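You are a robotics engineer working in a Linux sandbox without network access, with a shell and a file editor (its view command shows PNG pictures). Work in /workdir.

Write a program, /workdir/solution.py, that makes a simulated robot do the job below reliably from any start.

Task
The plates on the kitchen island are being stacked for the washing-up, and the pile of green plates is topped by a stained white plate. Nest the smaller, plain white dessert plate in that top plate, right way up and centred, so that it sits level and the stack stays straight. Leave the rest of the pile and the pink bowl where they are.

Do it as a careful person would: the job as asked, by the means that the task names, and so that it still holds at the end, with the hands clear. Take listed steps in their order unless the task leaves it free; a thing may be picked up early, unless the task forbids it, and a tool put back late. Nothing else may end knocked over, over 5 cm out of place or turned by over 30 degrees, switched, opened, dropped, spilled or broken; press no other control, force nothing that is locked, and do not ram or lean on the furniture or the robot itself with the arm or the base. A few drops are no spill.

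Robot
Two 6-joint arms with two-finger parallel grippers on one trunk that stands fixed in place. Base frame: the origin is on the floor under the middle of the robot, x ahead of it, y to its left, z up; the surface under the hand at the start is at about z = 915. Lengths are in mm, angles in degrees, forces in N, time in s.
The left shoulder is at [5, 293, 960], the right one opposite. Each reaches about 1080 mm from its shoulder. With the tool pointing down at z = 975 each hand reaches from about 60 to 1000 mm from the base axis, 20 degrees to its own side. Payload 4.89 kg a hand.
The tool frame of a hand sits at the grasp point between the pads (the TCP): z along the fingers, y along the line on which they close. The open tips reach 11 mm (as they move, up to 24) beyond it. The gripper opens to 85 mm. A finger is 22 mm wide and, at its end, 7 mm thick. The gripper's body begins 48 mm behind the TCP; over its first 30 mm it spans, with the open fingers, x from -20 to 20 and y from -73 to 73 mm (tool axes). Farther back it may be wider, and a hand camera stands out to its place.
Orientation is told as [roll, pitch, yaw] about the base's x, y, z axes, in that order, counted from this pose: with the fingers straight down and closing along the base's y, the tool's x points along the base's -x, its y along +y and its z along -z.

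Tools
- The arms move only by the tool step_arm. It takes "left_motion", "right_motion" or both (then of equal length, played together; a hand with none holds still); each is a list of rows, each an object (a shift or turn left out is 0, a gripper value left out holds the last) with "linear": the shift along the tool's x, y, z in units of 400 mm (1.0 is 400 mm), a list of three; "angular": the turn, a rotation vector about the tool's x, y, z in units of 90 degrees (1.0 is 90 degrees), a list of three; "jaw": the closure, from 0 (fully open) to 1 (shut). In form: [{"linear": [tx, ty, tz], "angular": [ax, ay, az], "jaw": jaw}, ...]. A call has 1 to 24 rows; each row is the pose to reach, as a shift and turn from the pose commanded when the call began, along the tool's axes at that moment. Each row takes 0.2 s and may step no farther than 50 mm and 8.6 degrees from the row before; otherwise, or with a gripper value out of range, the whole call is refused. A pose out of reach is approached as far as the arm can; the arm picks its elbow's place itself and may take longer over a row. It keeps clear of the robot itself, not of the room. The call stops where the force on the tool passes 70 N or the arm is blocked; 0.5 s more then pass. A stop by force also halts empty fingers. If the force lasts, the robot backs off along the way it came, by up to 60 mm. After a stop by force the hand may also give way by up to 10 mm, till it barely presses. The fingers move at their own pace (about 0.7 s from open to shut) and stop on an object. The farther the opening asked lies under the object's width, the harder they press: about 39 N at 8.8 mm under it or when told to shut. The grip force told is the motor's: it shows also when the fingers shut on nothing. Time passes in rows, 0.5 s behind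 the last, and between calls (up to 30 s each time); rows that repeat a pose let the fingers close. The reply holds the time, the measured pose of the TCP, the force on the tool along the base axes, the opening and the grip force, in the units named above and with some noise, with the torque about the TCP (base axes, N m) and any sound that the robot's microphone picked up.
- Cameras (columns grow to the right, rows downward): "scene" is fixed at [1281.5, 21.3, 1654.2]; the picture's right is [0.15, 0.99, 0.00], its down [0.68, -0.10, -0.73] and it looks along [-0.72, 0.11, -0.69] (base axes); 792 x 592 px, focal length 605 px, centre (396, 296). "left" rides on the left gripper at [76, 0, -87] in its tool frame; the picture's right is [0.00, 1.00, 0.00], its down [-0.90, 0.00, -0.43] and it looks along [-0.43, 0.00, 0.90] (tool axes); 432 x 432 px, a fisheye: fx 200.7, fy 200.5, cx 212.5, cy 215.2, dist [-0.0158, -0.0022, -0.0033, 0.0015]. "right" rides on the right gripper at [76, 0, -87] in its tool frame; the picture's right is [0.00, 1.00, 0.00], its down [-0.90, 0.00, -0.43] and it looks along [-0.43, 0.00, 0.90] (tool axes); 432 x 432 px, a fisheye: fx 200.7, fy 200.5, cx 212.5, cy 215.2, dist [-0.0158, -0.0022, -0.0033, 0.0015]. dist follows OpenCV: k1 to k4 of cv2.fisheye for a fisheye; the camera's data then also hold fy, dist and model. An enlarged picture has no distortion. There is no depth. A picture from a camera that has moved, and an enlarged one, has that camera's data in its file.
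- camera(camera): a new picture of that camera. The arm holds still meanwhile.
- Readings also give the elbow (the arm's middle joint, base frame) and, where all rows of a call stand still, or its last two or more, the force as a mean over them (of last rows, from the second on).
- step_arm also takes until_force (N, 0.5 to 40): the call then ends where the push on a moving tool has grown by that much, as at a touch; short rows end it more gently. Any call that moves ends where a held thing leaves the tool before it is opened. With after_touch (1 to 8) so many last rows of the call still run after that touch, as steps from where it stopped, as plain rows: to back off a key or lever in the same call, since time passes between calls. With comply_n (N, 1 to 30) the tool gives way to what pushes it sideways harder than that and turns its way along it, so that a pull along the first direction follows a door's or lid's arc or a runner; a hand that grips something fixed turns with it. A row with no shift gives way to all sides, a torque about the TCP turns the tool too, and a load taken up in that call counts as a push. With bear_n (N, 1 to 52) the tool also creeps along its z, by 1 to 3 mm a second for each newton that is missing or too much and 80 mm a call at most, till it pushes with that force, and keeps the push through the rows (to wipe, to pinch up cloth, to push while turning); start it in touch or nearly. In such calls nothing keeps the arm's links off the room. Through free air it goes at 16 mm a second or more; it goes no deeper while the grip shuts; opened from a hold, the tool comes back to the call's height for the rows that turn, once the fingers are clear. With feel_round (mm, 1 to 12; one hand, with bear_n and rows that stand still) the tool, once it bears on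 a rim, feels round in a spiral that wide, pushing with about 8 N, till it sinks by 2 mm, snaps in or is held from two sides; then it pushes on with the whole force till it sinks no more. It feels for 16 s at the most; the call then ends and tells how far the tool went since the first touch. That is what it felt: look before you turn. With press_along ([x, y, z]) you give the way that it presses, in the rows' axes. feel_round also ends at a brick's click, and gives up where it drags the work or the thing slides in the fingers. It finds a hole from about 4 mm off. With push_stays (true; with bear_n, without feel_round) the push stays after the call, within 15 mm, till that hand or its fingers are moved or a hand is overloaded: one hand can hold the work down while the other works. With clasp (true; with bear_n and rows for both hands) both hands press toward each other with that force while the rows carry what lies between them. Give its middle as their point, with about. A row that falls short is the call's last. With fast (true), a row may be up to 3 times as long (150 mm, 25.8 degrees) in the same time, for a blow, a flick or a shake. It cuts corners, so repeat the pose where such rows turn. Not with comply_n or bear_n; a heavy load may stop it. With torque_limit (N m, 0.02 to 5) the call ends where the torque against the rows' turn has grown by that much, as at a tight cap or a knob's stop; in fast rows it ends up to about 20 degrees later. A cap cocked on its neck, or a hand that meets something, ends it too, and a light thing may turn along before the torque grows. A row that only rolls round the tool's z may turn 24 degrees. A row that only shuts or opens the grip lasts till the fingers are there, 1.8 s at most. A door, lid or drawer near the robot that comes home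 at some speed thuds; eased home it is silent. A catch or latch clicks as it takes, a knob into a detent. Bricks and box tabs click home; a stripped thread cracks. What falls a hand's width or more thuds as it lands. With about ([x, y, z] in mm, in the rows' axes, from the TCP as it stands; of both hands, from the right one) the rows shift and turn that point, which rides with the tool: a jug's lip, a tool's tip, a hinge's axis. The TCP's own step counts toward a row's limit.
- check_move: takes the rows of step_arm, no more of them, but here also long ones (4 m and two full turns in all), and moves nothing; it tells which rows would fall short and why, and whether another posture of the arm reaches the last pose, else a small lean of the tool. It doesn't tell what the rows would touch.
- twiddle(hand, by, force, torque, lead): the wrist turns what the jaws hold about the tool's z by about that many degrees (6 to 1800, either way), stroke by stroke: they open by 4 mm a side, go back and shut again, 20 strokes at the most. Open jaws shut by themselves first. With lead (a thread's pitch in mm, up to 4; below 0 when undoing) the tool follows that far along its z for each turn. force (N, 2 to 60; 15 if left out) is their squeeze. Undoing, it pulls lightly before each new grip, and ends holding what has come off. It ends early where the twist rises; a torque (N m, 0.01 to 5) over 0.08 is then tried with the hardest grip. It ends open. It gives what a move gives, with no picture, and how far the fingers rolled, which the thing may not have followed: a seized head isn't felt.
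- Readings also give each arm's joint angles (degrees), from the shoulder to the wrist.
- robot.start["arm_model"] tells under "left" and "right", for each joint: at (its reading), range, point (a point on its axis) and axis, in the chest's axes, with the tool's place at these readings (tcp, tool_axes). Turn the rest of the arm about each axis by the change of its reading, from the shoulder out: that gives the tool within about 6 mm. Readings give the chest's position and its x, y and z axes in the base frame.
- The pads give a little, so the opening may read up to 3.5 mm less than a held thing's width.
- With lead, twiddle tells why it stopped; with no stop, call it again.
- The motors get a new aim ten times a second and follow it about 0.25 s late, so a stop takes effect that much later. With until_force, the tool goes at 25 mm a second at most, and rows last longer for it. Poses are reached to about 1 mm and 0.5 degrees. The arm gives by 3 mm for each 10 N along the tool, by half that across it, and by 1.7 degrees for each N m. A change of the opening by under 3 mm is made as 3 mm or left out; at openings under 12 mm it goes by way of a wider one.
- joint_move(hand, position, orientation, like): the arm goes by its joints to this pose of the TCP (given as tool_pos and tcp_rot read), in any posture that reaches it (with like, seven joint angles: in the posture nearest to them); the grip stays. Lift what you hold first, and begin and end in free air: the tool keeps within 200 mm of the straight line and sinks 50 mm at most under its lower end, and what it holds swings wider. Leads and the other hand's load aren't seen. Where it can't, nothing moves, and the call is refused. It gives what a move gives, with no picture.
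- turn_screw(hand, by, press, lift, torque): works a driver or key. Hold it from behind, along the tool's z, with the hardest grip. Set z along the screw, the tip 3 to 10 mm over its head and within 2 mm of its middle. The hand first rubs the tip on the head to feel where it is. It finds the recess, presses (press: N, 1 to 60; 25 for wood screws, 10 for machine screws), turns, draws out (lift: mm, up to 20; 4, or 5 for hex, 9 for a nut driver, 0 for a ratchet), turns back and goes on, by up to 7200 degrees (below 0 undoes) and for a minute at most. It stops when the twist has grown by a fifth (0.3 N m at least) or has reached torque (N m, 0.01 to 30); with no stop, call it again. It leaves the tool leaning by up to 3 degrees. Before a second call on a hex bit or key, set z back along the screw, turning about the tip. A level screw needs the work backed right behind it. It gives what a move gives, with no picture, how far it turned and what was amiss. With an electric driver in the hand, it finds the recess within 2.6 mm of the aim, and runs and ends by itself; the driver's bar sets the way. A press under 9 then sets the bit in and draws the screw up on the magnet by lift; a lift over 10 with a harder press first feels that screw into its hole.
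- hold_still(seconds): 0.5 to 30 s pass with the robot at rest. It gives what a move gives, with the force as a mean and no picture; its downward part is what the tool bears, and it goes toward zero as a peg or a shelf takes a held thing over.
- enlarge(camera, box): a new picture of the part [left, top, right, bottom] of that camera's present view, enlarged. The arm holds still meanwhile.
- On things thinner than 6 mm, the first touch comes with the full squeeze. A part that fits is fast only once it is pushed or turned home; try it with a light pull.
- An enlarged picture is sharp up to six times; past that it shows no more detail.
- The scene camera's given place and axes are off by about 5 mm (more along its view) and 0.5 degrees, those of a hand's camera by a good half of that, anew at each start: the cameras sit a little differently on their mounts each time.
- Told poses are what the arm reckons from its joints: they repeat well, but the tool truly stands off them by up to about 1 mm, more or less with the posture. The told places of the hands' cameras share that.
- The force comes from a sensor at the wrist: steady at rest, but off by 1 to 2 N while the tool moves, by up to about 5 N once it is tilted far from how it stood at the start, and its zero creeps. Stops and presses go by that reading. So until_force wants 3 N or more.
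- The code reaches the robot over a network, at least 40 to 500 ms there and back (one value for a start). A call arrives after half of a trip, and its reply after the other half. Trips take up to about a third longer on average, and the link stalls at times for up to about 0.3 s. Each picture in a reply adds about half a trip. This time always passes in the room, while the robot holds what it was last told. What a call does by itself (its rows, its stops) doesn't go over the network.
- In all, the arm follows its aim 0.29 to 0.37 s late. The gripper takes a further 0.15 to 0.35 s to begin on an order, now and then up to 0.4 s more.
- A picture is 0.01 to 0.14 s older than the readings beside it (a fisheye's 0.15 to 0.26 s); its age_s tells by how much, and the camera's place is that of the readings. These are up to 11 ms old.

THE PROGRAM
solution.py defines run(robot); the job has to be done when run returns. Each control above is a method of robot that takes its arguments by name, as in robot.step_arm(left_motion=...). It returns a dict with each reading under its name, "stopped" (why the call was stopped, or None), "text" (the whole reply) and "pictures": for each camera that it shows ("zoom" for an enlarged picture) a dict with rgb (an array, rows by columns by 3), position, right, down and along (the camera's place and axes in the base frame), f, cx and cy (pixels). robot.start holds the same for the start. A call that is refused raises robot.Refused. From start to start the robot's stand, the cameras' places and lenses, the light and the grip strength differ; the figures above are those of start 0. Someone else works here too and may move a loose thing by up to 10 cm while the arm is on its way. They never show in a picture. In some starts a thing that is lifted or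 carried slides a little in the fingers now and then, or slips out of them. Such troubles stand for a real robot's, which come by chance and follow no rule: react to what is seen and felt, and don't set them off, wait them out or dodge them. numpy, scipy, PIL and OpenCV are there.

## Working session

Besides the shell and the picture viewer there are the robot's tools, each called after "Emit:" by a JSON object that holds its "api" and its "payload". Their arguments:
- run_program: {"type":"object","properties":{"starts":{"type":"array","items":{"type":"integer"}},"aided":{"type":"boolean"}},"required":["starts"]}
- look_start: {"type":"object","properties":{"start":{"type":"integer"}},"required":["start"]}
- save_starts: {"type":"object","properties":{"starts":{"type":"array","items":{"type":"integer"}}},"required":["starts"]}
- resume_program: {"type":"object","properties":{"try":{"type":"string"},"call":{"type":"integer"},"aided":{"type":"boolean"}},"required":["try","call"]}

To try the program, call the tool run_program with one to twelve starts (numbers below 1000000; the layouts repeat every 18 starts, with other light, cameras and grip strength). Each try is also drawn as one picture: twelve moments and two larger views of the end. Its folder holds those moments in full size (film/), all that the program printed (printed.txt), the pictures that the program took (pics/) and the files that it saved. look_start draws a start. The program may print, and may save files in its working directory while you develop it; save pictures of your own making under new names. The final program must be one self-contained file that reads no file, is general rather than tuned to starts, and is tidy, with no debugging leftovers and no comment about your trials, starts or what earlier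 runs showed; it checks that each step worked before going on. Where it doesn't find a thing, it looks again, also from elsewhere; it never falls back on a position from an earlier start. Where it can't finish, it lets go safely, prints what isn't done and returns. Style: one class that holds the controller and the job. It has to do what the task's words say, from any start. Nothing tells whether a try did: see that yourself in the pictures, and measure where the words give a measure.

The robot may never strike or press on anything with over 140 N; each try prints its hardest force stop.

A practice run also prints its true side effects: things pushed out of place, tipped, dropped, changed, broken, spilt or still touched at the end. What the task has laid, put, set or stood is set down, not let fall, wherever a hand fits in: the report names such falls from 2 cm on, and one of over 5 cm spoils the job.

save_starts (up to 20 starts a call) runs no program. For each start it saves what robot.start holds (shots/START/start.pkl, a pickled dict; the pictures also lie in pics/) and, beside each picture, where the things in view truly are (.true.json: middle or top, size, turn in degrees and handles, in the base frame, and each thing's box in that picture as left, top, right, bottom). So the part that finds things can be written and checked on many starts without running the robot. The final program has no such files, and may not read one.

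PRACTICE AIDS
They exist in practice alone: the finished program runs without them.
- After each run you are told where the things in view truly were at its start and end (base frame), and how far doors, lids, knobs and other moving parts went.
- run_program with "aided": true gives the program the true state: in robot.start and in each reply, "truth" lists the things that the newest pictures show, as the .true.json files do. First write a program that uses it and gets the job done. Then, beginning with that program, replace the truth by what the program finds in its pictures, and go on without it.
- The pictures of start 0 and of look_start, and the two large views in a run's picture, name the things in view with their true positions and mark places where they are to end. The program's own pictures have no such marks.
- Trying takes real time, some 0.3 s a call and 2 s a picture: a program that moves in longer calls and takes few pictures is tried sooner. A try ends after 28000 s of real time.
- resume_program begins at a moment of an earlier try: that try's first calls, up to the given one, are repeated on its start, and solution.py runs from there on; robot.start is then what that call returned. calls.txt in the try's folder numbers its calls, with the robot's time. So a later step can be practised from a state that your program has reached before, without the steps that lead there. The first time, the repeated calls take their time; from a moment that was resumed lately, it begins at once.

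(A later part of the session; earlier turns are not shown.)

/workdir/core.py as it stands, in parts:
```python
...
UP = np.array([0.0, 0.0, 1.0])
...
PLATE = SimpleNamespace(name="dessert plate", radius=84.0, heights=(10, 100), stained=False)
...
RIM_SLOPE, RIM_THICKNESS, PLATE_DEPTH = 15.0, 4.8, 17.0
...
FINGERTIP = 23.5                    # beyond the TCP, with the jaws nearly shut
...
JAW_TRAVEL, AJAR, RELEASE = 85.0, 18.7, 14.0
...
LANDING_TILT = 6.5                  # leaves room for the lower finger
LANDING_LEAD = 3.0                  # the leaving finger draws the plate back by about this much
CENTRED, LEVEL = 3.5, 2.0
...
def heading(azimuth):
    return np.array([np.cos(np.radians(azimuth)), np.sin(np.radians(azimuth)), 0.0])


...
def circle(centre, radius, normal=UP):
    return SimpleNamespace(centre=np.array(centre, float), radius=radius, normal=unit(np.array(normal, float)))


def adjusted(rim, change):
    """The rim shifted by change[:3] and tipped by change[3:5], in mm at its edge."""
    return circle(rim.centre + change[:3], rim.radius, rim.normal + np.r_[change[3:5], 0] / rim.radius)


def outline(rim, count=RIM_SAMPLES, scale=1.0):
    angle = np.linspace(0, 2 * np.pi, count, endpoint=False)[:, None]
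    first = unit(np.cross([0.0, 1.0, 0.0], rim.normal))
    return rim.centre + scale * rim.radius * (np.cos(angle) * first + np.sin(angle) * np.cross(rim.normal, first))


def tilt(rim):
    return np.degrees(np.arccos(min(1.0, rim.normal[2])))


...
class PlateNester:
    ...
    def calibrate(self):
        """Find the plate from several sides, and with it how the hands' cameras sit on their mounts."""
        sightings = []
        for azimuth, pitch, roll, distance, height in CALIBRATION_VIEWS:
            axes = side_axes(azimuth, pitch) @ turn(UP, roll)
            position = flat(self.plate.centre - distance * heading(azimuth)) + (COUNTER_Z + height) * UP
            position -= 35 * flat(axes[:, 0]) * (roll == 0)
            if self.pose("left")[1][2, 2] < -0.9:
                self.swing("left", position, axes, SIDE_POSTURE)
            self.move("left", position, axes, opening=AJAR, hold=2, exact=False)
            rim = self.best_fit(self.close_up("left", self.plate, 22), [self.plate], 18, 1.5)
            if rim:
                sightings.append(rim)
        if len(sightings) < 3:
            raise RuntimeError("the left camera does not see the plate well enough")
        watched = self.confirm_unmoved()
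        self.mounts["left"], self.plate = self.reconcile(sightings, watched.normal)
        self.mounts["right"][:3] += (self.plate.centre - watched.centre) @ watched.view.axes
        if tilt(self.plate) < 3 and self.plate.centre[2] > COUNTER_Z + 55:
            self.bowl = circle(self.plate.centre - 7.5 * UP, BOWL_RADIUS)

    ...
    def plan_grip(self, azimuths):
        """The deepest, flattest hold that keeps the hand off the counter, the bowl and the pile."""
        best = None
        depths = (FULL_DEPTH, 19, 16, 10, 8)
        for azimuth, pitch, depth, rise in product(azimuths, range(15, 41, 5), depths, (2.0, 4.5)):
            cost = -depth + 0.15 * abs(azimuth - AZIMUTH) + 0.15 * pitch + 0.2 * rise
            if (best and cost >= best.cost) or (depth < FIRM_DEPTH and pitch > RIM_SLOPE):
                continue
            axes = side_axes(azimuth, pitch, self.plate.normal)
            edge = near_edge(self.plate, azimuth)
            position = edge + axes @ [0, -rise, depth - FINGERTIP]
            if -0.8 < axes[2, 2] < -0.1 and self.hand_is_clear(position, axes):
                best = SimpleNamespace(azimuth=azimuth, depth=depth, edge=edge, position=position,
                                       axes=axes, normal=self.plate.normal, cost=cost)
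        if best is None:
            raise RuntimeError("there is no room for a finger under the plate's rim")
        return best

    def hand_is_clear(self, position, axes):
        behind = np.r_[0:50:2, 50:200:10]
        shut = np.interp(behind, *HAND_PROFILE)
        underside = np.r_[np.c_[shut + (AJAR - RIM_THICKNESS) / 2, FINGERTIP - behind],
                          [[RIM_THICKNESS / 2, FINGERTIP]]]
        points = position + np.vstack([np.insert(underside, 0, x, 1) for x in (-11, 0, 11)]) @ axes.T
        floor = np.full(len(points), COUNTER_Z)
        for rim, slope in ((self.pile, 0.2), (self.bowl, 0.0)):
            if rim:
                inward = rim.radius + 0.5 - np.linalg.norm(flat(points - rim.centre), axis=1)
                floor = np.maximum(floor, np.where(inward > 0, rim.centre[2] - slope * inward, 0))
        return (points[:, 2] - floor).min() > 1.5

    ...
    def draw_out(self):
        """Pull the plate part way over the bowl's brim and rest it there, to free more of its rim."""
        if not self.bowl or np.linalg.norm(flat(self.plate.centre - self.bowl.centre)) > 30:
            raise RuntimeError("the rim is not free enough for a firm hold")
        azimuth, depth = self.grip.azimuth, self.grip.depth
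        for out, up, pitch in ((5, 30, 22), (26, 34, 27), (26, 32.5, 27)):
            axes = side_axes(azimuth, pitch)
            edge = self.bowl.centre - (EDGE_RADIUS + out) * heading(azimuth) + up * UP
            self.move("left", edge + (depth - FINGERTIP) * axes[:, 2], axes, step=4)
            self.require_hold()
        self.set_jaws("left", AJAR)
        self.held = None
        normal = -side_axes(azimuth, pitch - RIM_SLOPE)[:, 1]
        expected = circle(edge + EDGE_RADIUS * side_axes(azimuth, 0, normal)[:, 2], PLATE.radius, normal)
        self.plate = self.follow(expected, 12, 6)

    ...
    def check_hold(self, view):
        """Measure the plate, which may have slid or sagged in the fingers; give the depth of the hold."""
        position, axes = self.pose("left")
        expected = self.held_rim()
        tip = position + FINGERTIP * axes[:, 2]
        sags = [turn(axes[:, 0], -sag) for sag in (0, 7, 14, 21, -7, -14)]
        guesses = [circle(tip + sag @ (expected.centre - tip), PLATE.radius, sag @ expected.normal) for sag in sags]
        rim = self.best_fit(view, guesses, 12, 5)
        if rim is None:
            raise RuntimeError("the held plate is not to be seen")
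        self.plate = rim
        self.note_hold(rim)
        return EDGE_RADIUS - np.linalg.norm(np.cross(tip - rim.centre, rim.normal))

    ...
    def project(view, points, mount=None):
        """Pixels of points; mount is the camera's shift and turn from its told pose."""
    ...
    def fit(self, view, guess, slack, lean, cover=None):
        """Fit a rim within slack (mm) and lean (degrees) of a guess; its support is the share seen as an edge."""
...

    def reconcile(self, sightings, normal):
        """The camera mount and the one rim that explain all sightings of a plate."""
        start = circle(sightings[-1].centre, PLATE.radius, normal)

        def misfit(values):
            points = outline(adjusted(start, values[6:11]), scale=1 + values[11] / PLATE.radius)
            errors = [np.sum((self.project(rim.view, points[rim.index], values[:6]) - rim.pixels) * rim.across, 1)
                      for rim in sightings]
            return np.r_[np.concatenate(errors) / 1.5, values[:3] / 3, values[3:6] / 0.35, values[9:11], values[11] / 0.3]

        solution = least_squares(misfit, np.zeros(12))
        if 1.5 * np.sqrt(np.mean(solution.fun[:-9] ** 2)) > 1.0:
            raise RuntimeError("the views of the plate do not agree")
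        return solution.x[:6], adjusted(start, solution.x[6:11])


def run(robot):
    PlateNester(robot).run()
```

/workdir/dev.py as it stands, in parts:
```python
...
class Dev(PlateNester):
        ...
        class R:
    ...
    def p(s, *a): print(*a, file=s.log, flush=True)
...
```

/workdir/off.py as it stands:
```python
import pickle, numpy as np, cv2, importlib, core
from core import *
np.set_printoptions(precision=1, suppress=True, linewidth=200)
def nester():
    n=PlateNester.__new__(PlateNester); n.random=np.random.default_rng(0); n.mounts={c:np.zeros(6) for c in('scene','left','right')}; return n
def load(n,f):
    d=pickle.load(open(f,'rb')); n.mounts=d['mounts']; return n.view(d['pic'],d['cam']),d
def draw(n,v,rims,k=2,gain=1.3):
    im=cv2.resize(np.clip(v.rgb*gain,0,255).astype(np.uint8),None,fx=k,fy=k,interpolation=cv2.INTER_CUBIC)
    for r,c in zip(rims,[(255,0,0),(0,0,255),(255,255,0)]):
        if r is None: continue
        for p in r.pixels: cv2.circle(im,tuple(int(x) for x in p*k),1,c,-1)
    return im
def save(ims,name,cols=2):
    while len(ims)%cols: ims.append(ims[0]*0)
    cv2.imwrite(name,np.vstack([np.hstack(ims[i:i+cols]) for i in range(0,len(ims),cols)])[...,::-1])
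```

```bash
cd /workdir && for s in 2 9 11 15 16 17; do echo == $s; grep -E '^(RECON|GRIP|HOLD|UNDER)' runs/012_start$s/log.txt | cut -c1-170; done; grep -v '^ ' runs/012_start9/log.txt | head -17 | cut -c1-150
```

```text
== 2
RECON [-1.6 -3.   4.1 -0.5  0.3  0.1] [933.5 126.4 982.3] tilt0.7 err[ 0.4 -0.6 -3.7] ttilt0
GRIP -45.0 16 pitch30.6 cost-10.6
HOLD depth 15.3 pitch 14.7 [ -0.8 -20.6  90.2]
HOLD depth 16.4 pitch 13.6 [  2.2 -23.2  88.5]
UNDER p14 d[ 0.1 -0.2 -0. ] sup0.35/0.45 plate-pile[ 0.9 -4.1 64.1] [[723.0, -116.0, 1009.0], [721.0, -113.0, 945.0], [934.0, 127.0, 946.0]]
HOLD depth 15.5 pitch 14.6 [  1.5 -22.8  89.3]
UNDER p15 d[-0.1  0.3  0. ] sup0.30/0.50 plate-pile[ 2.3 -2.4 21.7] [[723.0, -115.0, 967.0], [721.0, -113.0, 945.0], [934.0, 127.0, 946.0]]
HOLD depth 15.4 pitch 15.1 [  1.3 -22.7  89.4]
UNDER p16 d[-0.1  0.9 -0. ] sup0.38/0.73 plate-pile[ 2.8 -2.3 10.9] [[723.0, -115.0, 957.0], [721.0, -113.0, 945.0], [934.0, 127.0, 946.0]]
UNDER p17 d[-0.  -0.3  0. ] sup0.49/1.00 plate-pile[-1.2  1.1  5.1] [[720.0, -112.0, 950.0], [721.0, -113.0, 945.0], [934.0, 127.0, 946.0]]
== 9
RECON [ 3.   1.4  2.6  0.  -0.4 -0.1] [898.7 162.5 982.8] tilt0.2 err[ 0.7 -0.5 -3.2] ttilt0
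GRIP -45.0 16 pitch30.2 cost-10.6
HOLD depth 16.2 pitch 15.7 [ -1.1 -21.6  88.9]
HOLD depth 15.8 pitch 15.1 [  1.4 -22.5  89.1]
UNDER p21 d[ 0.2 -0.1 -0. ] sup0.37/0.44 plate-pile[ 0.2 -4.  61.4] [[686.0, -81.0, 1007.0], [686.0, -78.0, 945.0], [899.0, 161.0, 946.0]]
HOLD depth 9.4 pitch 14.6 [  1.4 -21.4  96. ]
UNDER p22 d[ 0.   0.5 -0. ] sup0.31/0.49 plate-pile[ 6.5 -6.3 19.6] [[692.0, -84.0, 965.0], [686.0, -78.0, 945.0], [899.0, 161.0, 946.0]]
HOLD depth 9.3 pitch 15.0 [  0.9 -21.3  96.2]
UNDER p23 d[0.  0.2 0. ] sup0.39/0.73 plate-pile[ 2.1 -1.6 10.7] [[687.0, -79.0, 956.0], [686.0, -78.0, 945.0], [899.0, 161.0, 946.0]]
UNDER p24 d[ 0.1 -0.1  0. ] sup0.56/1.00 plate-pile[-0.1  0.7  4.6] [[686.0, -77.0, 950.0], [686.0, -78.0, 945.0], [899.0, 161.0, 946.0]]
== 11
RECON [ 4.4  2.2 -6.1  0.1 -0.2  0.1] [934.2 199.5 980.7] tilt0.5 err[ 1.2  1.6 -5.3] ttilt0
GRIP -45.0 16 pitch30.5 cost-10.6
HOLD depth 16.5 pitch 14.9 [ -0.5 -20.7  88.9]
HOLD depth 12.6 pitch 11.4 [  1.4 -18.1  93.7]
UNDER p14 d[ 0.2 -0.3 -0. ] sup0.34/0.44 plate-pile[ 2.  -5.5 56.7] [[722.0, -47.0, 1001.0], [721.0, -42.0, 945.0], [934.0, 197.0, 946.0]]
HOLD depth 12.0 pitch 11.8 [  1.6 -17.   94.5]
UNDER p15 d[0.1 0.3 0. ] sup0.30/0.51 plate-pile[ 1.9 -1.7 21.6] [[723.0, -43.0, 967.0], [721.0, -42.0, 945.0], [934.0, 197.0, 946.0]]
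HOLD depth 12.1 pitch 12.4 [  0.9 -17.4  94.3]
UNDER p16 d[0.1 0.2 0. ] sup0.39/0.74 plate-pile[ 2.4 -2.6 10.8] [[723.0, -44.0, 957.0], [721.0, -42.0, 945.0], [934.0, 197.0, 946.0]]
UNDER p17 d[-0.4  0.4 -0. ] sup0.51/1.00 plate-pile[-2.6  1.5  4.7] [[720.0, -41.0, 950.0], [721.0, -42.0, 945.0], [934.0, 197.0, 946.0]]
== 15
RECON [-0.8 -4.5 -2.  -0.3  0.3 -0.6] [932.  123.3 982.5] tilt0.9 err[-1.2 -3.8 -3.5] ttilt0
GRIP -45.0 16 pitch30.6 cost-10.6
HOLD depth 15.1 pitch 15.3 [ -0.9 -21.6  90. ]
HOLD depth 15.9 pitch 14.4 [  1.4 -26.   88.2]
UNDER p14 d[ 0.2 -0.2  0. ] sup0.32/0.44 plate-pile[-1.1 -2.7 66.3] [[720.0, -115.0, 1011.0], [721.0, -113.0, 945.0], [934.0, 126.0, 946.0]]
HOLD depth 15.4 pitch 15.2 [  1.2 -25.1  88.8]
UNDER p15 d[0. 0. 0.] sup0.31/0.51 plate-pile[ 2.6 -2.3 21.3] [[724.0, -114.0, 967.0], [721.0, -113.0, 945.0], [934.0, 126.0, 946.0]]
HOLD depth 15.3 pitch 16.0 [  0.3 -24.6  89. ]
UNDER p16 d[0.  0.2 0. ] sup0.35/0.69 plate-pile[ 3.3 -0.8 10.8] [[724.0, -113.0, 957.0], [721.0, -113.0, 945.0], [934.0, 126.0, 946.0]]
HOLD depth 15.2 pitch 16.2 [  0.4 -25.3  88.8]
UNDER p17 d[ 0.   0.4 -0. ] sup0.39/0.73 plate-pile[ 2.3 -2.9 11.3] [[723.0, -115.0, 957.0], [721.0, -113.0, 945.0], [934.0, 126.0, 946.0]]
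UNDER p18 d[-0.1  0.   0. ] sup0.51/1.00 plate-pile[-1.5  0.8  5.1] [[720.0, -112.0, 950.0], [721.0, -113.0, 945.0], [934.0, 126.0, 946.0]]
== 16
RECON [ 2.5 -1.7 -4.8 -0.6  0.1 -0. ] [932.7 198.3 983.2] tilt0.6 err[-0.3  0.3 -2.8] ttilt0
GRIP -45.0 16 pitch30.4 cost-10.6
HOLD depth 15.7 pitch 14.6 [ -1.5 -20.5  89.8]
HOLD depth 17.2 pitch 13.7 [ -0.2 -23.   87.7]
UNDER p14 d[ 0.2 -0.1 -0. ] sup0.37/0.45 plate-pile[ 1.3 -2.8 64.8] [[723.0, -45.0, 1009.0], [721.0, -42.0, 945.0], [933.0, 198.0, 946.0]]
HOLD depth 16.6 pitch 14.7 [ -0.3 -22.5  88.3]
UNDER p15 d[-0.   0.6 -0. ] sup0.29/0.51 plate-pile[ 2.6 -2.4 20.7] [[723.0, -44.0, 966.0], [721.0, -42.0, 945.0], [933.0, 198.0, 946.0]]
HOLD depth 16.2 pitch 15.3 [ -0.9 -22.1  88.8]
UNDER p16 d[0.  0.2 0. ] sup0.45/0.71 plate-pile[ 2.3 -1.9 10.9] [[723.0, -44.0, 957.0], [721.0, -42.0, 945.0], [933.0, 198.0, 946.0]]
UNDER p17 d[ 0.2 -0.1  0. ] sup0.54/1.00 plate-pile[-0.8  0.8  4.3] [[720.0, -42.0, 950.0], [721.0, -42.0, 945.0], [933.0, 198.0, 946.0]]
== 17
RECON [-2.7 -3.4 -3.3 -0.1  0.1 -0.1] [931.8 198.7 982.3] tilt0.7 err[-1.3  0.8 -3.7] ttilt0
GRIP -45.0 16 pitch30.6 cost-10.6
HOLD depth 16.5 pitch 15.9 [ -0.1 -21.3  88.6]
HOLD depth 11.6 pitch 13.0 [  3.1 -20.3  94.1]
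UNDER p14 d[ 0.3  0.  -0. ] sup0.41/0.44 plate-pile[ 3.2 -7.7 57.4] [[725.0, -50.0, 1002.0], [721.0, -42.0, 945.0], [934.0, 198.0, 946.0]]
HOLD depth 11.1 pitch 14.1 [  2.4 -19.9  94.7]
UNDER p15 d[ 0.2  1.  -0. ] sup0.30/0.49 plate-pile[ 3.3 -2.3 21.8] [[724.0, -44.0, 966.0], [721.0, -42.0, 945.0], [934.0, 198.0, 946.0]]
HOLD depth 11.1 pitch 14.3 [  2.2 -19.8  94.7]
UNDER p16 d[-0.1 -0.1  0. ] sup0.39/0.69 plate-pile[ 2.2 -1.8 11.9] [[723.0, -44.0, 957.0], [721.0, -42.0, 945.0], [934.0, 198.0, 946.0]]
UNDER p17 d[-0.1 -0.3 -0. ] sup0.60/1.00 plate-pile[-0.9  0.9  5.5] [[721.0, -41.0, 950.0], [721.0, -42.0, 945.0], [934.0, 198.0, 946.0]]
FIND p01 pile [678.4 -77.1 954.7] tilt0.1 sup0.99 err[-7.6  0.9 -1.3] ttiltNone
FIT p02 r97.0 [681.7 -77.  954.6] d[ 3.3  0.1 -0.1] tilt0.6 sup0.76 err[-4.3  1.  -1.4] ttiltNone
FIND p03 dessert plate [890.  165.7 981.1] tilt0.2 sup0.92 err[-8.   2.7 -4.9] ttilt0
FIT p04 r84.0 [894.7 164.7 982.2] d[ 4.7 -1.1  1.2] tilt0.2 sup0.90 err[-3.3  1.6 -3.8] ttilt0
FIT p05 r84.0 [897.5 164.5 986.7] d[ 2.8 -0.2  4.5] tilt0.4 sup0.91 err[-0.6  1.5  0.7] ttilt0
FIT p06 r84.0 [896.4 160.4 985.1] d[ 1.7 -4.3  2.9] tilt0.6 sup0.85 err[-1.7 -2.6 -0.9] ttilt0
FIT p07 r84.0 [896.7 164.1 984.6] d[ 2.  -0.6  2.4] tilt0.4 sup0.88 err[-1.3  1.2 -1.4] ttilt0
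FIT p08 r84.0 [895.3 161.5 986.1] d[ 0.6 -3.1  3.8] tilt0.7 sup0.90 err[-2.8 -1.4  0.1] ttilt0
FIT p09 r84.0 [895.2 164.7 981.9] d[ 0.5  0.  -0.3] tilt0.2 sup0.89 err[-2.8  1.6 -4.1] ttilt0
FIT p10 r97.0 [681.5 -77.5 953.6] d[-0.1 -0.5 -1. ] tilt0.4 sup0.84 err[-4.5  0.5 -2.4] ttiltNone
FIT p11 r84.0 [895.2 164.8 982. ] d[ 0.5  0.1 -0.2] tilt0.2 sup0.91 err[-2.9  1.8 -4. ] ttilt0
FIT p12 r84.0 [897.7 164.2 986.4] d[ 2.5 -0.6  4.3] tilt0.3 sup0.91 err[-0.3  1.2  0.4] ttilt0
FIT p13 r84.0 [896.6 160.4 985.3] d[ 1.4 -4.4  3.3] tilt0.6 sup0.84 err[-1.5 -2.6 -0.7] ttilt0
FIT p14 r84.0 [895.8 163.  984.9] d[ 0.6 -1.8  2.9] tilt0.5 sup0.88 err[-2.3  0.1 -1.1] ttilt0
FIT p15 r84.0 [895.2 162.3 985. ] d[ 0.1 -2.5  3. ] tilt0.7 sup0.89 err[-2.9 -0.7 -1. ] ttilt0
FIT p16 r84.0 [894.5 164.4 982.7] d[-0.6 -0.4  0.6] tilt0.2 sup0.89 err[-3.5  1.4 -3.3] ttilt0
RECON [ 3.   1.4  2.6  0.  -0.4 -0.1] [898.7 162.5 982.8] tilt0.2 err[ 0.7 -0.5 -3.2] ttilt0
```

```bash
cd /workdir && cat > t4.py <<'EOF'
from off import *
import glob,re,sys
def exact(c):
    c=np.array(c,float); k=np.round((c[:2]-[933.3,162.6])/35.355); return np.r_[np.array([933.3,162.6])+k*35.355,984.5]
n=nester(); data=[]
for run in sorted(glob.glob('runs/01[12]_*')):
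    rims=[]
    for f in sorted(glob.glob(run+'/p*.pkl')):
        v,d=load(n,f)
        if d['cam']!='left': continue
        P=exact(d['truth'][('snack plate',False)]['centre']); rims.append(n.fit(v,circle(P,84),12,1.5))
        if len(rims)==4: break
    data.append((run,P,rims))
def rec(S,sn,sp,use=(0,1,2,3),w=1.5,sr=.3):
    S=[S[i] for i in use]; start=circle(S[-1].centre,84); k=len(S)
    def mis(x):
        pts=outline(adjusted(start,x[6:11]),scale=1+x[11]/84); sh=x[12:].reshape(k,6)
        e=[np.sum((n.project(r.view,pts[r.index],x[:6]+s)-r.pixels)*r.across,1) for r,s in zip(S,sh)]
        return np.r_[np.concatenate(e)/w,x[:3]/3,x[3:6]/.35,x[9:11]/sn,x[11]/sr,(sh/sp).ravel()]
    s=least_squares(mis,np.zeros(12+6*k)); r=adjusted(start,s.x[6:11])
    return r,w*np.sqrt(np.mean(s.fun[:-9-6*k]**2)),s.x
h=heading(-45); l=heading(45)
for name,kw in dict(cur=dict(sn=1,sp=1e-3),up=dict(sn=.2,sp=1e-3),noise=dict(sn=.2,sp=np.array([.3,.3,.3,.05,.05,.05])),noise2=dict(sn=1,sp=np.array([.3,.3,.3,.05,.05,.05])),noise3=dict(sn=1,sp=np.array([.3,.3,.3,1e-3,1e-3,1e-3])),three=dict(sn=1,sp=1e-3,use=(1,2,3)),fixr=dict(sn=1,sp=1e-3,sr=.01)).items():
    E=[];R=[]
    for run,P,rims in data:
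        r,rms,x=rec(rims,**kw); e=r.centre-P; E.append([e@h,e@l,e[2],tilt(r),x[11]]); R.append(rms)
    E=np.array(E); print(name,'mean',E.mean(0),'sd',E.std(0),'along',E[:,0],'z',E[:,2],'rms',np.round(R,2).tolist())
EOF
python3 t4.py; grep '^ ' runs/012_start9/log.txt | head -8 | cut -c1-130
```

```text
cur mean [ 0.1 -0.3 -2.1  0.6  0.2] sd [1.1 1.5 0.7 0.2 0.2] along [-0.8  0.3 -0.5  1.9 -0.7 -1.6  0.8  1.3] z [-1.2 -2.  -3.8 -2.  -1.3 -2.2 -2.2 -1.8] rms [0.36, 0.52, 0.33, 0.53, 0.36, 0.37, 0.45, 1.08]
up mean [ 0.  -0.1 -2.1  0.3  0.2] sd [1.1 1.4 0.7 0.1 0.2] along [-0.8  0.3 -0.4  1.7 -0.7 -1.7  0.7  1.3] z [-1.2 -2.1 -3.8 -2.1 -1.4 -2.3 -2.3 -1.8] rms [0.38, 0.55, 0.34, 0.6, 0.38, 0.41, 0.49, 1.08]
noise mean [ 0.   0.1 -1.9  0.2  0. ] sd [0.8 1.1 0.8 0.  0.1] along [-0.5  0.1 -0.1  1.2 -0.7 -1.4  0.4  1.2] z [-1.2 -1.8 -3.7 -1.7 -1.2 -2.1 -2.  -1.3] rms [0.31, 0.31, 0.31, 0.32, 0.27, 0.3, 0.28, 0.34]
noise2 mean [-0.1 -0.  -1.9  0.4  0. ] sd [0.9 1.1 0.8 0.1 0.1] along [-0.7  0.  -0.2  1.2 -0.7 -1.5  0.4  1.2] z [-1.2 -1.8 -3.7 -1.7 -1.2 -2.1 -2.  -1.3] rms [0.3, 0.3, 0.29, 0.32, 0.27, 0.29, 0.28, 0.34]
noise3 mean [ 0.  -0.  -2.   0.4  0.1] sd [0.9 1.2 0.8 0.1 0.1] along [-0.7  0.1 -0.2  1.3 -0.7 -1.5  0.4  1.4] z [-1.3 -1.9 -3.8 -1.8 -1.3 -2.2 -2.1 -1.5] rms [0.31, 0.32, 0.3, 0.33, 0.28, 0.3, 0.28, 0.35]
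three mean [ 0.2 -0.5 -2.   0.4  0. ] sd [1.2 2.  5.5 0.1 0.1] along [-0.8  0.3 -0.4  2.1 -0.4 -1.6  1.   1.7] z [-1.9 -5.8 -1.7 -5.9 -3.2 -2.7 -6.7 11.8] rms [0.36, 0.51, 0.3, 0.47, 0.32, 0.34, 0.33, 0.69]
fixr mean [ 0.1 -0.4 -2.   0.6  0. ] sd [1.1 1.5 0.8 0.1 0. ] along [-0.8  0.3 -0.5  1.9 -0.7 -1.6  0.8  1.2] z [-1.2 -1.9 -3.8 -2.  -1.3 -2.2 -2.1 -1.5] rms [0.36, 0.53, 0.33, 0.53, 0.36, 0.37, 0.45, 1.1]
 step t2.5 r [619.4, -110.9, 1151.1] [0.0, -20.9, 29.1] F[-0.3, 0.4, 0.5] w85.1 
 step t5.1 r [709.8, 38.3, 1193.8] [0.1, -43.6, 35.1] F[-0.4, -1.2, -0.3] w85.1 
 join t8.6 l [745.3, 290.4, 1094.7] [-0.1, 66.1, 139.8] F[-1.8, -0.4, -1.6] w85.1 
 step t10.4 l [745.6, 289.3, 1094.9] [-0.1, 66.0, 139.8] F[-1.3, 0.6, -1.5] w18.6 
 step t13.9 l [763.1, 211.7, 1095.5] [-61.8, -0.1, 85.2] F[-2.5, 2.4, -1.6] w18.6 
 step t16.5 l [857.0, 295.7, 1084.4] [-68.1, 0.0, 31.4] F[-1.1, 0.7, -2.1] w18.6 
 step t18.2 l [834.0, 273.8, 1057.9] [-75.0, 0.1, 44.6] F[-1.7, 1.0, -1.1] w18.6 
 step t20.6 r [621.9, -109.7, 1151.2] [-0.1, -21.2, 29.0] F[0.1, -0.4, -0.1] w85.1 
```

```bash
cd /workdir && python3 - <<'EOF'
s=open('core.py').read()
def rep(a,b):
    global s
    assert s.count(a)==1,(s.count(a),a)
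    s=s.replace(a,b)
rep("depths, (2.0, 4.5))","depths, (3.5, 6.0))")
rep("self.plate.centre - 7.5 * UP","self.plate.centre - 5 * UP")
rep("((5, 30, 22), (26, 34, 27), (26, 32.5, 27))","((5, 28.5, 22), (26, 32.5, 27), (26, 31, 27))")
rep("[[RIM_THICKNESS / 2, FINGERTIP]]]","[[AJAR / 2, FINGERTIP], [RIM_THICKNESS / 2, FINGERTIP]]]")
a=s.index("    def reconcile("); b=s.index("def run(robot):")
s=s[:a]+'''    def reconcile(self, sightings, normal):
        """The camera mount and the one rim that explain all sightings, given some play in the arm's poses."""
        start = circle(sightings[-1].centre, PLATE.radius, normal)
        spread = np.r_[[3.0] * 3, [0.35] * 3, [20.0] * 3, [1.0] * 2, [0.3] * 3 * len(sightings)]

        def pixel_errors(values):
            points = outline(adjusted(start, values[6:11]))
            return np.concatenate([
                np.sum((self.project(rim.view, points[rim.index] + play, values[:6]) - rim.pixels) * rim.across, 1)
                for rim, play in zip(sightings, values[11:].reshape(-1, 3))])

        values = least_squares(lambda v: np.r_[pixel_errors(v) / 1.5, v / spread], np.zeros(len(spread))).x
        if np.std(pixel_errors(values)) > 0.7 or np.abs(values[11:]).max() > 2:
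            raise RuntimeError("the views of the plate do not agree")
        return values[:6], adjusted(start, values[6:11])


'''+s[b:]
rep("if len(sightings) < 3:\n            raise RuntimeError(\"the left camera does not see the plate well enough\")\n        watched","watched")
rep('''            if rim:
                sightings.append(rim)
''','''            if rim is None:
                raise RuntimeError("the left camera does not see the plate")
            sightings.append(rim)
''')
rep("LANDING_LEAD = 3.0 ","LANDING_LEAD = 3.5 ")
open('core.py','w').write(s)
EOF
cat > inj1.py <<'EOF'


import os
class Inj(Dev):
    def landing(s):
        e, a = super().landing()
        k = int(abs(s.robot.start['pictures']['scene']['position'][0]) * 10) % 4
        off = [heading(45) * 9, heading(-45) * 16 + 3 * UP, heading(-135) * 25 + 6 * UP, heading(135) * 35 + 8 * UP][int(os.getcwd().split('start')[-1].split('/')[0]) % 4 if 'start' in os.getcwd() else k]
        s.p('INJ', os.getcwd(), off)
        return e + off, a
def run(robot):
    Inj(robot).run()
EOF
cat core.py dev.py inj1.py > solution.py
```

```text
(no output)
```

Emit:
{"api": "run_program", "payload": {"starts": [4,5,6,7], "aided": true}}

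```text
start 4: the program ran to its end; ended at 192 s after 119 calls; force stops 0; side effects: none; picture: runs/013_start4/film.png
truly, at the start (base frame, mm): snack plate middle [969.0, 163.0, 976.0], turned -135.0 degrees; lunch plate top [757.0, -78.0, 940.0], turned -135.0 degrees
truly, at the end (base frame, mm): snack plate middle [755.0, -77.0, 950.0], turned -135.0 degrees; lunch plate top [756.0, -78.0, 940.0], turned -135.0 degrees; lunch plate middle [756.0, -78.0, 945.0], turned -135.0 degrees; side plate middle [757.0, -78.0, 940.0], turned -135.0 degrees; side plate middle [757.0, -78.0, 935.0], turned -135.0 degrees; side plate middle [757.0, -78.0, 930.0], turned -135.0 degrees; side plate middle [757.0, -78.0, 925.0], turned -135.0 degrees; pen middle [912.0, -177.0, 919.0], turned -60.0 degrees; cereal bowl middle [969.0, 163.0, 946.0], turned -135.0 degrees
Setback: the plate is not seen in the pile.
Setback: the pile is not to be found.
Setback: the pile is not to be found.
Setback: the pile is not to be found.
Setback: the pile is not to be found.
Done: the plate is nested 1.9 mm off centre, tilted 0.8 degrees.

start 5: the program ran to its end; ended at 61 s after 44 calls; force stops 0; side effects: none; picture: runs/013_start5/film.png
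truly, at the start (base frame, mm): snack plate middle [898.0, 163.0, 976.0], turned -135.0 degrees; lunch plate top [686.0, -78.0, 940.0], turned -135.0 degrees; lunch plate middle [686.0, -78.0, 945.0], turned -135.0 degrees; side plate middle [686.0, -78.0, 940.0], turned -135.0 degrees; side plate middle [686.0, -78.0, 935.0], turned -135.0 degrees; side plate middle [686.0, -78.0, 930.0], turned -135.0 degrees; side plate middle [686.0, -78.0, 925.0], turned -135.0 degrees
truly, at the end (base frame, mm): snack plate middle [684.0, -77.0, 950.0], turned -135.0 degrees; lunch plate top [686.0, -78.0, 940.0], turned -135.0 degrees; lunch plate middle [686.0, -78.0, 945.0], turned -135.0 degrees; side plate middle [686.0, -78.0, 940.0], turned -135.0 degrees; side plate middle [686.0, -78.0, 935.0], turned -135.0 degrees; side plate middle [686.0, -78.0, 930.0], turned -135.0 degrees; side plate middle [686.0, -78.0, 925.0], turned -135.0 degrees; pen middle [841.0, -177.0, 919.0], turned -60.0 degrees; cereal bowl middle [898.0, 163.0, 946.0], turned -135.0 degrees
Done: the plate is nested 1.4 mm off centre, tilted 1.0 degrees.

start 6: the program ran to its end; ended at 87 s after 61 calls; force stops 0; side effects: none; picture: runs/013_start6/film.png
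truly, at the start (base frame, mm): snack plate middle [933.0, 127.0, 976.0], turned -135.0 degrees; lunch plate top [721.0, -113.0, 940.0], turned -135.0 degrees; lunch plate middle [721.0, -113.0, 945.0], turned -135.0 degrees; side plate middle [721.0, -113.0, 940.0], turned -135.0 degrees; side plate middle [721.0, -113.0, 935.0], turned -135.0 degrees; side plate middle [721.0, -113.0, 930.0], turned -135.0 degrees; side plate middle [721.0, -113.0, 925.0], turned -135.0 degrees; pen middle [877.0, -212.0, 919.0], turned -60.0 degrees
truly, at the end (base frame, mm): snack plate middle [723.0, -111.0, 950.0], turned -136.0 degrees; lunch plate top [722.0, -113.0, 940.0], turned -135.0 degrees; lunch plate middle [722.0, -113.0, 945.0], turned -135.0 degrees; side plate middle [721.0, -113.0, 940.0], turned -135.0 degrees; side plate middle [721.0, -113.0, 935.0], turned -135.0 degrees; side plate middle [721.0, -113.0, 930.0], turned -135.0 degrees; side plate middle [721.0, -113.0, 925.0], turned -135.0 degrees; pen middle [877.0, -212.0, 919.0], turned -60.0 degrees; cereal bowl middle [933.0, 127.0, 946.0], turned -135.0 degrees
Setback: the plate is not seen in the pile.
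Setback: the plate is not seen in the pile.
Done: the plate is nested 2.6 mm off centre, tilted 1.1 degrees.

start 7: the program ran to its end; ended at 154 s after 123 calls; force stops 0; side effects: none; picture: runs/013_start7/film.png
truly, at the start (base frame, mm): snack plate middle [933.0, 198.0, 976.0], turned -135.0 degrees; lunch plate top [721.0, -42.0, 940.0], turned -135.0 degrees; lunch plate middle [721.0, -42.0, 945.0], turned -135.0 degrees; side plate middle [721.0, -42.0, 940.0], turned -135.0 degrees; side plate middle [721.0, -42.0, 935.0], turned -135.0 degrees; side plate middle [721.0, -42.0, 930.0], turned -135.0 degrees; side plate middle [721.0, -42.0, 925.0], turned -135.0 degrees
truly, at the end (base frame, mm): snack plate middle [698.0, -19.0, 957.0], turned -136.0 degrees; lunch plate top [721.0, -42.0, 940.0], turned -135.0 degrees; lunch plate middle [721.0, -42.0, 945.0], turned -135.0 degrees; side plate middle [721.0, -42.0, 940.0], turned -135.0 degrees; side plate middle [721.0, -42.0, 935.0], turned -135.0 degrees; side plate middle [721.0, -42.0, 930.0], turned -135.0 degrees; side plate middle [721.0, -42.0, 925.0], turned -135.0 degrees; pen middle [877.0, -141.0, 919.0], turned -60.0 degrees; cereal bowl middle [933.0, 198.0, 946.0], turned -135.0 degrees; coaster middle [1103.0, -283.0, 919.0], turned -135.0 degrees; lime middle [1061.0, -424.0, 939.0], turned -135.0 degrees; spice jar middle [1177.0, -95.0, 966.0], turned -115.0 degrees
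Setback: the plate is not seen in the pile.
Setback: the pile is not to be found.
Setback: the pile is not to be found.
Setback: the pile is not to be found.
Setback: the pile is not to be found.
Setback: the pile is not to be found.
Not done: the dessert plate is not known to sit centred and level in the top plate.
```

```bash
cd /workdir && for s in 4 5 6 7; do echo == $s; grep -m1 INJ runs/013_start$s/log.txt; awk '/w14\./{f=1} f' runs/013_start$s/log.txt | grep -v INJ | head -$([ $s = 6 ] && echo 34 || echo 16) | cut -c1-160; done
```

```text
== 4
INJ /workdir/runs/013_start4 [6.4 6.4 0. ]
 step t68.5 l [702.8, -13.6, 977.0] [-68.7, 0.1, 45.1] F[-0.5, 0.4, -0.1] w14.4 
 step t72.6 l [678.2, 10.7, 980.7] [-68.7, 0.1, 45.1] F[-0.4, 0.3, 1.4] w14.1 
 step t74.3 l [645.1, 43.1, 1065.2] [-68.7, 0.1, 45.1] F[-0.6, -0.7, 1.3] w14.1 
FIT p19 r84.0 [757.6 -70.5 959.6] d[2.1 7.8 0.3] tilt0.6 sup0.83 err[-1.5 -0.6 -0.4] ttilt0
UNDER p19 d[-1.9  0.1 -0. ] sup0.38/0.65 plate-pile[2.1 7.8 5.3] [[759.0, -70.0, 950.0], [757.0, -78.0, 945.0], [969.0, 163.0, 946.0]]
 step t77.4 r [757.1, -70.7, 1064.7] [-0.1, -0.1, 26.6] F[0.5, -0.1, 1.2] w0.0 
 step t79.2 r [758.2, -70.3, 978.2] [0.0, -0.1, 26.6] F[0.4, -0.3, 0.4] w0.0 
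 step t81.8 r [757.7, -70.5, 968.1] [-0.1, -0.1, 26.6] F[0.6, -0.6, 1.8] w0.0 stopped in row 9 (right hand): the force on the tool changed by as much as was ask
 step t84.1 r [754.4, -77.1, 967.8] [0.1, 0.0, 26.6] F[1.0, 3.0, 9.6] w0.0 
 step t85.8 r [753.7, -78.5, 1059.8] [0.1, 0.0, 27.1] F[0.6, 0.7, 0.3] w0.0 
 step t88.3 r [753.7, -78.4, 1059.7] [0.2, 0.0, 27.1] F[0.7, 0.5, 0.2] w85.1 
 step t90.7 r [695.8, -107.5, 1151.6] [-0.3, -21.2, 26.3] F[0.3, -0.9, -0.1] w85.1 
FIT p20 r84.0 [753.8 -77.1 959.1] d[ 0.2  1.1 -0.4] tilt0.7 sup0.85 err[-1.2 -0.3 -0.9] ttilt0
UNDER p20 d[ 0.4  1.9 -0. ] sup0.36/1.00 plate-pile[-1.7  1.2  4.9] [[755.0, -77.0, 950.0], [756.0, -78.0, 945.0], [969.0, 163.0, 946.0]]
FIT p21 r97.0 [755.6 -78.9 952.5] d[ 0.1 -0.6 -1.7] tilt1.6 sup0.60 err[-0.4 -0.9 -3.5] ttiltNone
FIND p22 pile none
== 5
INJ /workdir/runs/013_start5 [ 11.3 -11.3   3. ]
 step t55.6 l [635.9, -31.6, 981.4] [-68.6, 0.0, 44.9] F[-0.7, 3.8, -2.4] w14.1 
 step t59.4 l [611.3, -7.2, 985.0] [-68.6, 0.0, 45.5] F[-0.4, 3.6, -2.7] w14.1 
 step t60.9 l [578.9, 24.7, 1065.2] [-68.5, 0.0, 45.0] F[-1.1, 3.7, -2.0] w14.1 
FIT p19 r84.0 [683.2 -77.9 959.8] d[-1.6  0.5 -0. ] tilt1.0 sup0.84 err[-0.6 -1.  -0.2] ttilt0
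UNDER p19 d[-0.3 -0.1 -0. ] sup0.47/1.00 plate-pile[-1.6  0.5  5. ] [[684.0, -77.0, 950.0], [686.0, -78.0, 945.0], [898.0, 163.0, 946.0]]
== 6
INJ /workdir/runs/013_start6 [-17.7 -17.7   6. ]
 step t59.8 l [643.9, -73.8, 984.8] [-68.1, 0.4, 45.1] F[-2.6, -4.4, -2.6] w14.3 
 step t63.7 l [618.4, -49.1, 988.1] [-68.4, 0.0, 45.1] F[-1.2, -4.4, -2.2] w14.0 
 step t65.2 l [586.9, -17.1, 1064.7] [-68.2, 0.4, 45.1] F[-2.0, -4.8, -1.7] w14.0 
FIT p19 r84.0 [ 718.8 -124.6  969.4] d[ -2.1 -11.2  10.1] tilt4.0 sup0.39 err[23.  -7.   3.5] ttilt6
FIT p20 r97.0 [ 713.9 -111.6  958.9] d[-6.9  1.8  4.6] tilt4.6 sup0.69 err[-7.1  1.4  2.9] ttiltNone
FIND p21 dessert plate [ 692.4 -113.7  960.9] tilt6.2 sup0.91 err[-4.6  3.1 -5. ] ttilt6
 step t68.3 r [632.9, -142.9, 1152.1] [0.3, -21.8, 25.5] F[0.3, -0.2, 0.4] w85.1 
FIT p22 r84.0 [ 696.8 -115.7  962.9] d[ 4.4 -2.   1.9] tilt6.7 sup0.67 err[-0.4  1.1 -3. ] ttilt6
 step t70.1 r [654.0, -139.8, 1152.5] [-0.2, -21.8, 25.7] F[-0.2, -0.5, 0.1] w85.1 
FIT p23 r84.0 [ 696.4 -116.6  965.3] d[-0.4 -0.9  2.4] tilt6.8 sup0.83 err[-0.7  0.  -0.6] ttilt6
UNDER p23 d[-0.1  0.1 -0. ] sup0.51/0.58 plate-pile[-17.5  -5.    6.4] [[696.0, -117.0, 956.0], [721.0, -113.0, 945.0], [933.0, 127.0, 946.0]]
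 step t72.8 r [694.1, -118.0, 1064.6] [0.0, 0.0, 25.5] F[0.1, 0.0, 0.6] w0.0 
 step t74.3 r [694.4, -116.9, 983.9] [0.0, 0.2, 25.5] F[0.3, 0.3, 0.7] w0.0 
 step t76.5 r [694.8, -117.1, 975.4] [0.0, 0.2, 25.5] F[-0.1, 0.3, 1.9] w0.0 stopped in row 8 (right hand): the force on the tool changed by as much as was aske
 step t79.4 r [711.9, -111.6, 968.5] [0.0, 0.1, 25.5] F[-3.7, -1.1, 8.8] w0.0 
 step t80.9 r [711.4, -112.1, 1060.9] [-0.1, -0.4, 25.5] F[0.1, 0.2, 0.2] w0.0 
 step t83.4 r [711.5, -112.2, 1060.8] [-0.1, -0.3, 25.9] F[0.2, 0.3, 0.1] w85.1 
 step t85.4 r [654.5, -140.4, 1152.7] [0.2, -21.5, 25.3] F[0.5, 0.2, 0.2] w85.1 
FIT p24 r84.0 [ 722.3 -111.2  960. ] d[ 8.5  0.3 -5.3] tilt1.0 sup0.85 err[-0.7 -0.4  0. ] ttilt0
UNDER p24 d[-2.4 -0.5 -0. ] sup0.26/0.75 plate-pile[8.4 0.4 1.1] [[723.0, -111.0, 950.0], [722.0, -113.0, 945.0], [933.0, 127.0, 946.0]]
FIT p25 r97.0 [ 720.9 -113.4  953.8] d[ 7.  -1.8 -5.1] tilt2.1 sup0.62 err[-1.1 -0.4 -2.2] ttiltNone
FIT p26 r84.0 [ 722.2 -111.1  960.1] d[-0.1  0.1  0. ] tilt1.1 sup0.74 err[-0.8 -0.3  0.1] ttilt0
FIT p27 r84.0 [ 722.4 -111.1  960. ] d[ 0.1  0.  -0.1] tilt1.1 sup0.85 err[-0.6 -0.3 -0. ] ttilt0
UNDER p27 d[-0.1  0.1  0. ] sup0.47/0.69 plate-pile[1.4 2.3 6.2] [[723.0, -111.0, 950.0], [722.0, -113.0, 945.0], [933.0, 127.0, 946.0]]
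== 7
INJ /workdir/runs/013_start7 [-24.7  24.7   8. ]
```

```bash
cd /workdir && grep -v INJ runs/013_start7/log.txt | grep -v '^ ' | sed -n '28,42p' | cut -c1-160; cat > t5.py <<'EOF'
from off import *
n=nester(); ims=[]
for f in ('runs/013_start4/p20.pkl','runs/013_start6/p20.pkl','runs/013_start6/p21.pkl','runs/013_start7/p19.pkl','runs/013_start7/p20.pkl','runs/013_start7/p21.pkl'):
    v,d=load(n,f); ims.append(draw(n,v,[],k=1))
save(ims,'m0.png',3)
EOF
python3 t5.py
```

```text
UNDER p18 d[ 0.6 -0.2 -0. ] sup0.45/0.58 plate-pile[-21.5  22.4  17.6] [[699.0, -20.0, 962.0], [721.0, -42.0, 945.0], [933.0, 198.0, 946.0]]
FIT p19 r84.0 [714.5 -55.5 966.9] d[ -5.9 -12.4   8.5] tilt4.7 sup0.42 err[ 17.3 -36.2  -0. ] ttilt8
FIT p20 r97.0 [722.6 -43.5 950.2] d[ 2.2 -0.4 -3.2] tilt1.4 sup0.54 err[ 1.6 -1.5 -5.8] ttiltNone
FIND p21 pile none
FIND p22 pile none
FIT p23 r97.0 [ 710.7 -173.3  966.9] d[ 10.7 -23.3   6.9] tilt0.6 sup0.10 err[ -10.3 -131.3   10.9] ttiltNone
FIND p24 pile none
FIT p25 r97.0 [686.2  81.1 968.8] d[-13.8 -18.9   8.8] tilt0.2 sup0.09 err[-34.8 123.1  12.8] ttiltNone
FIND p26 pile none
FIT p27 r97.0 [942.7 164.2 965.2] d[-7.3 14.2  5.2] tilt0.2 sup0.12 err[221.7 206.2   9.2] ttiltNone
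FIND p28 pile none
FIT p29 r97.0 [ 946.  -133.8  982.9] d[-4.  16.2 22.9] tilt1.4 sup0.10 err[225.  -91.8  26.9] ttiltNone
FIND p30 pile none
FIT p31 r97.0 [722.  -43.5 951. ] d[ 1.6 -0.4 -2.4] tilt1.3 sup0.53 err[ 1.  -1.5 -5. ] ttiltNone
FIND p32 pile noneTraceback (most recent call last):
  File "/workdir/t5.py", line 5, in <module>
    save(ims,'m0.png',3)
    ~~~~^^^^^^^^^^^^^^^^
  File "/workdir/off.py", line 16, in save
    cv2.imwrite(name,np.vstack([np.hstack(ims[i:i+cols]) for i in range(0,len(ims),cols)])[...,::-1])
                                ~~~~~~~~~^^^^^^^^^^^^^^^
    return _nx.concatenate(arrs, 1, dtype=dtype, casting=casting)
           ~~~~~~~~~~~~~~~^^^^^^^^^^^^^^^^^^^^^^^^^^^^^^^^^^^^^^^
ValueError: all the input array dimensions except for the concatenation axis must match exactly, but along dimension 0, the array at index 0 has size 432 and the array at index 2 has size 592
```

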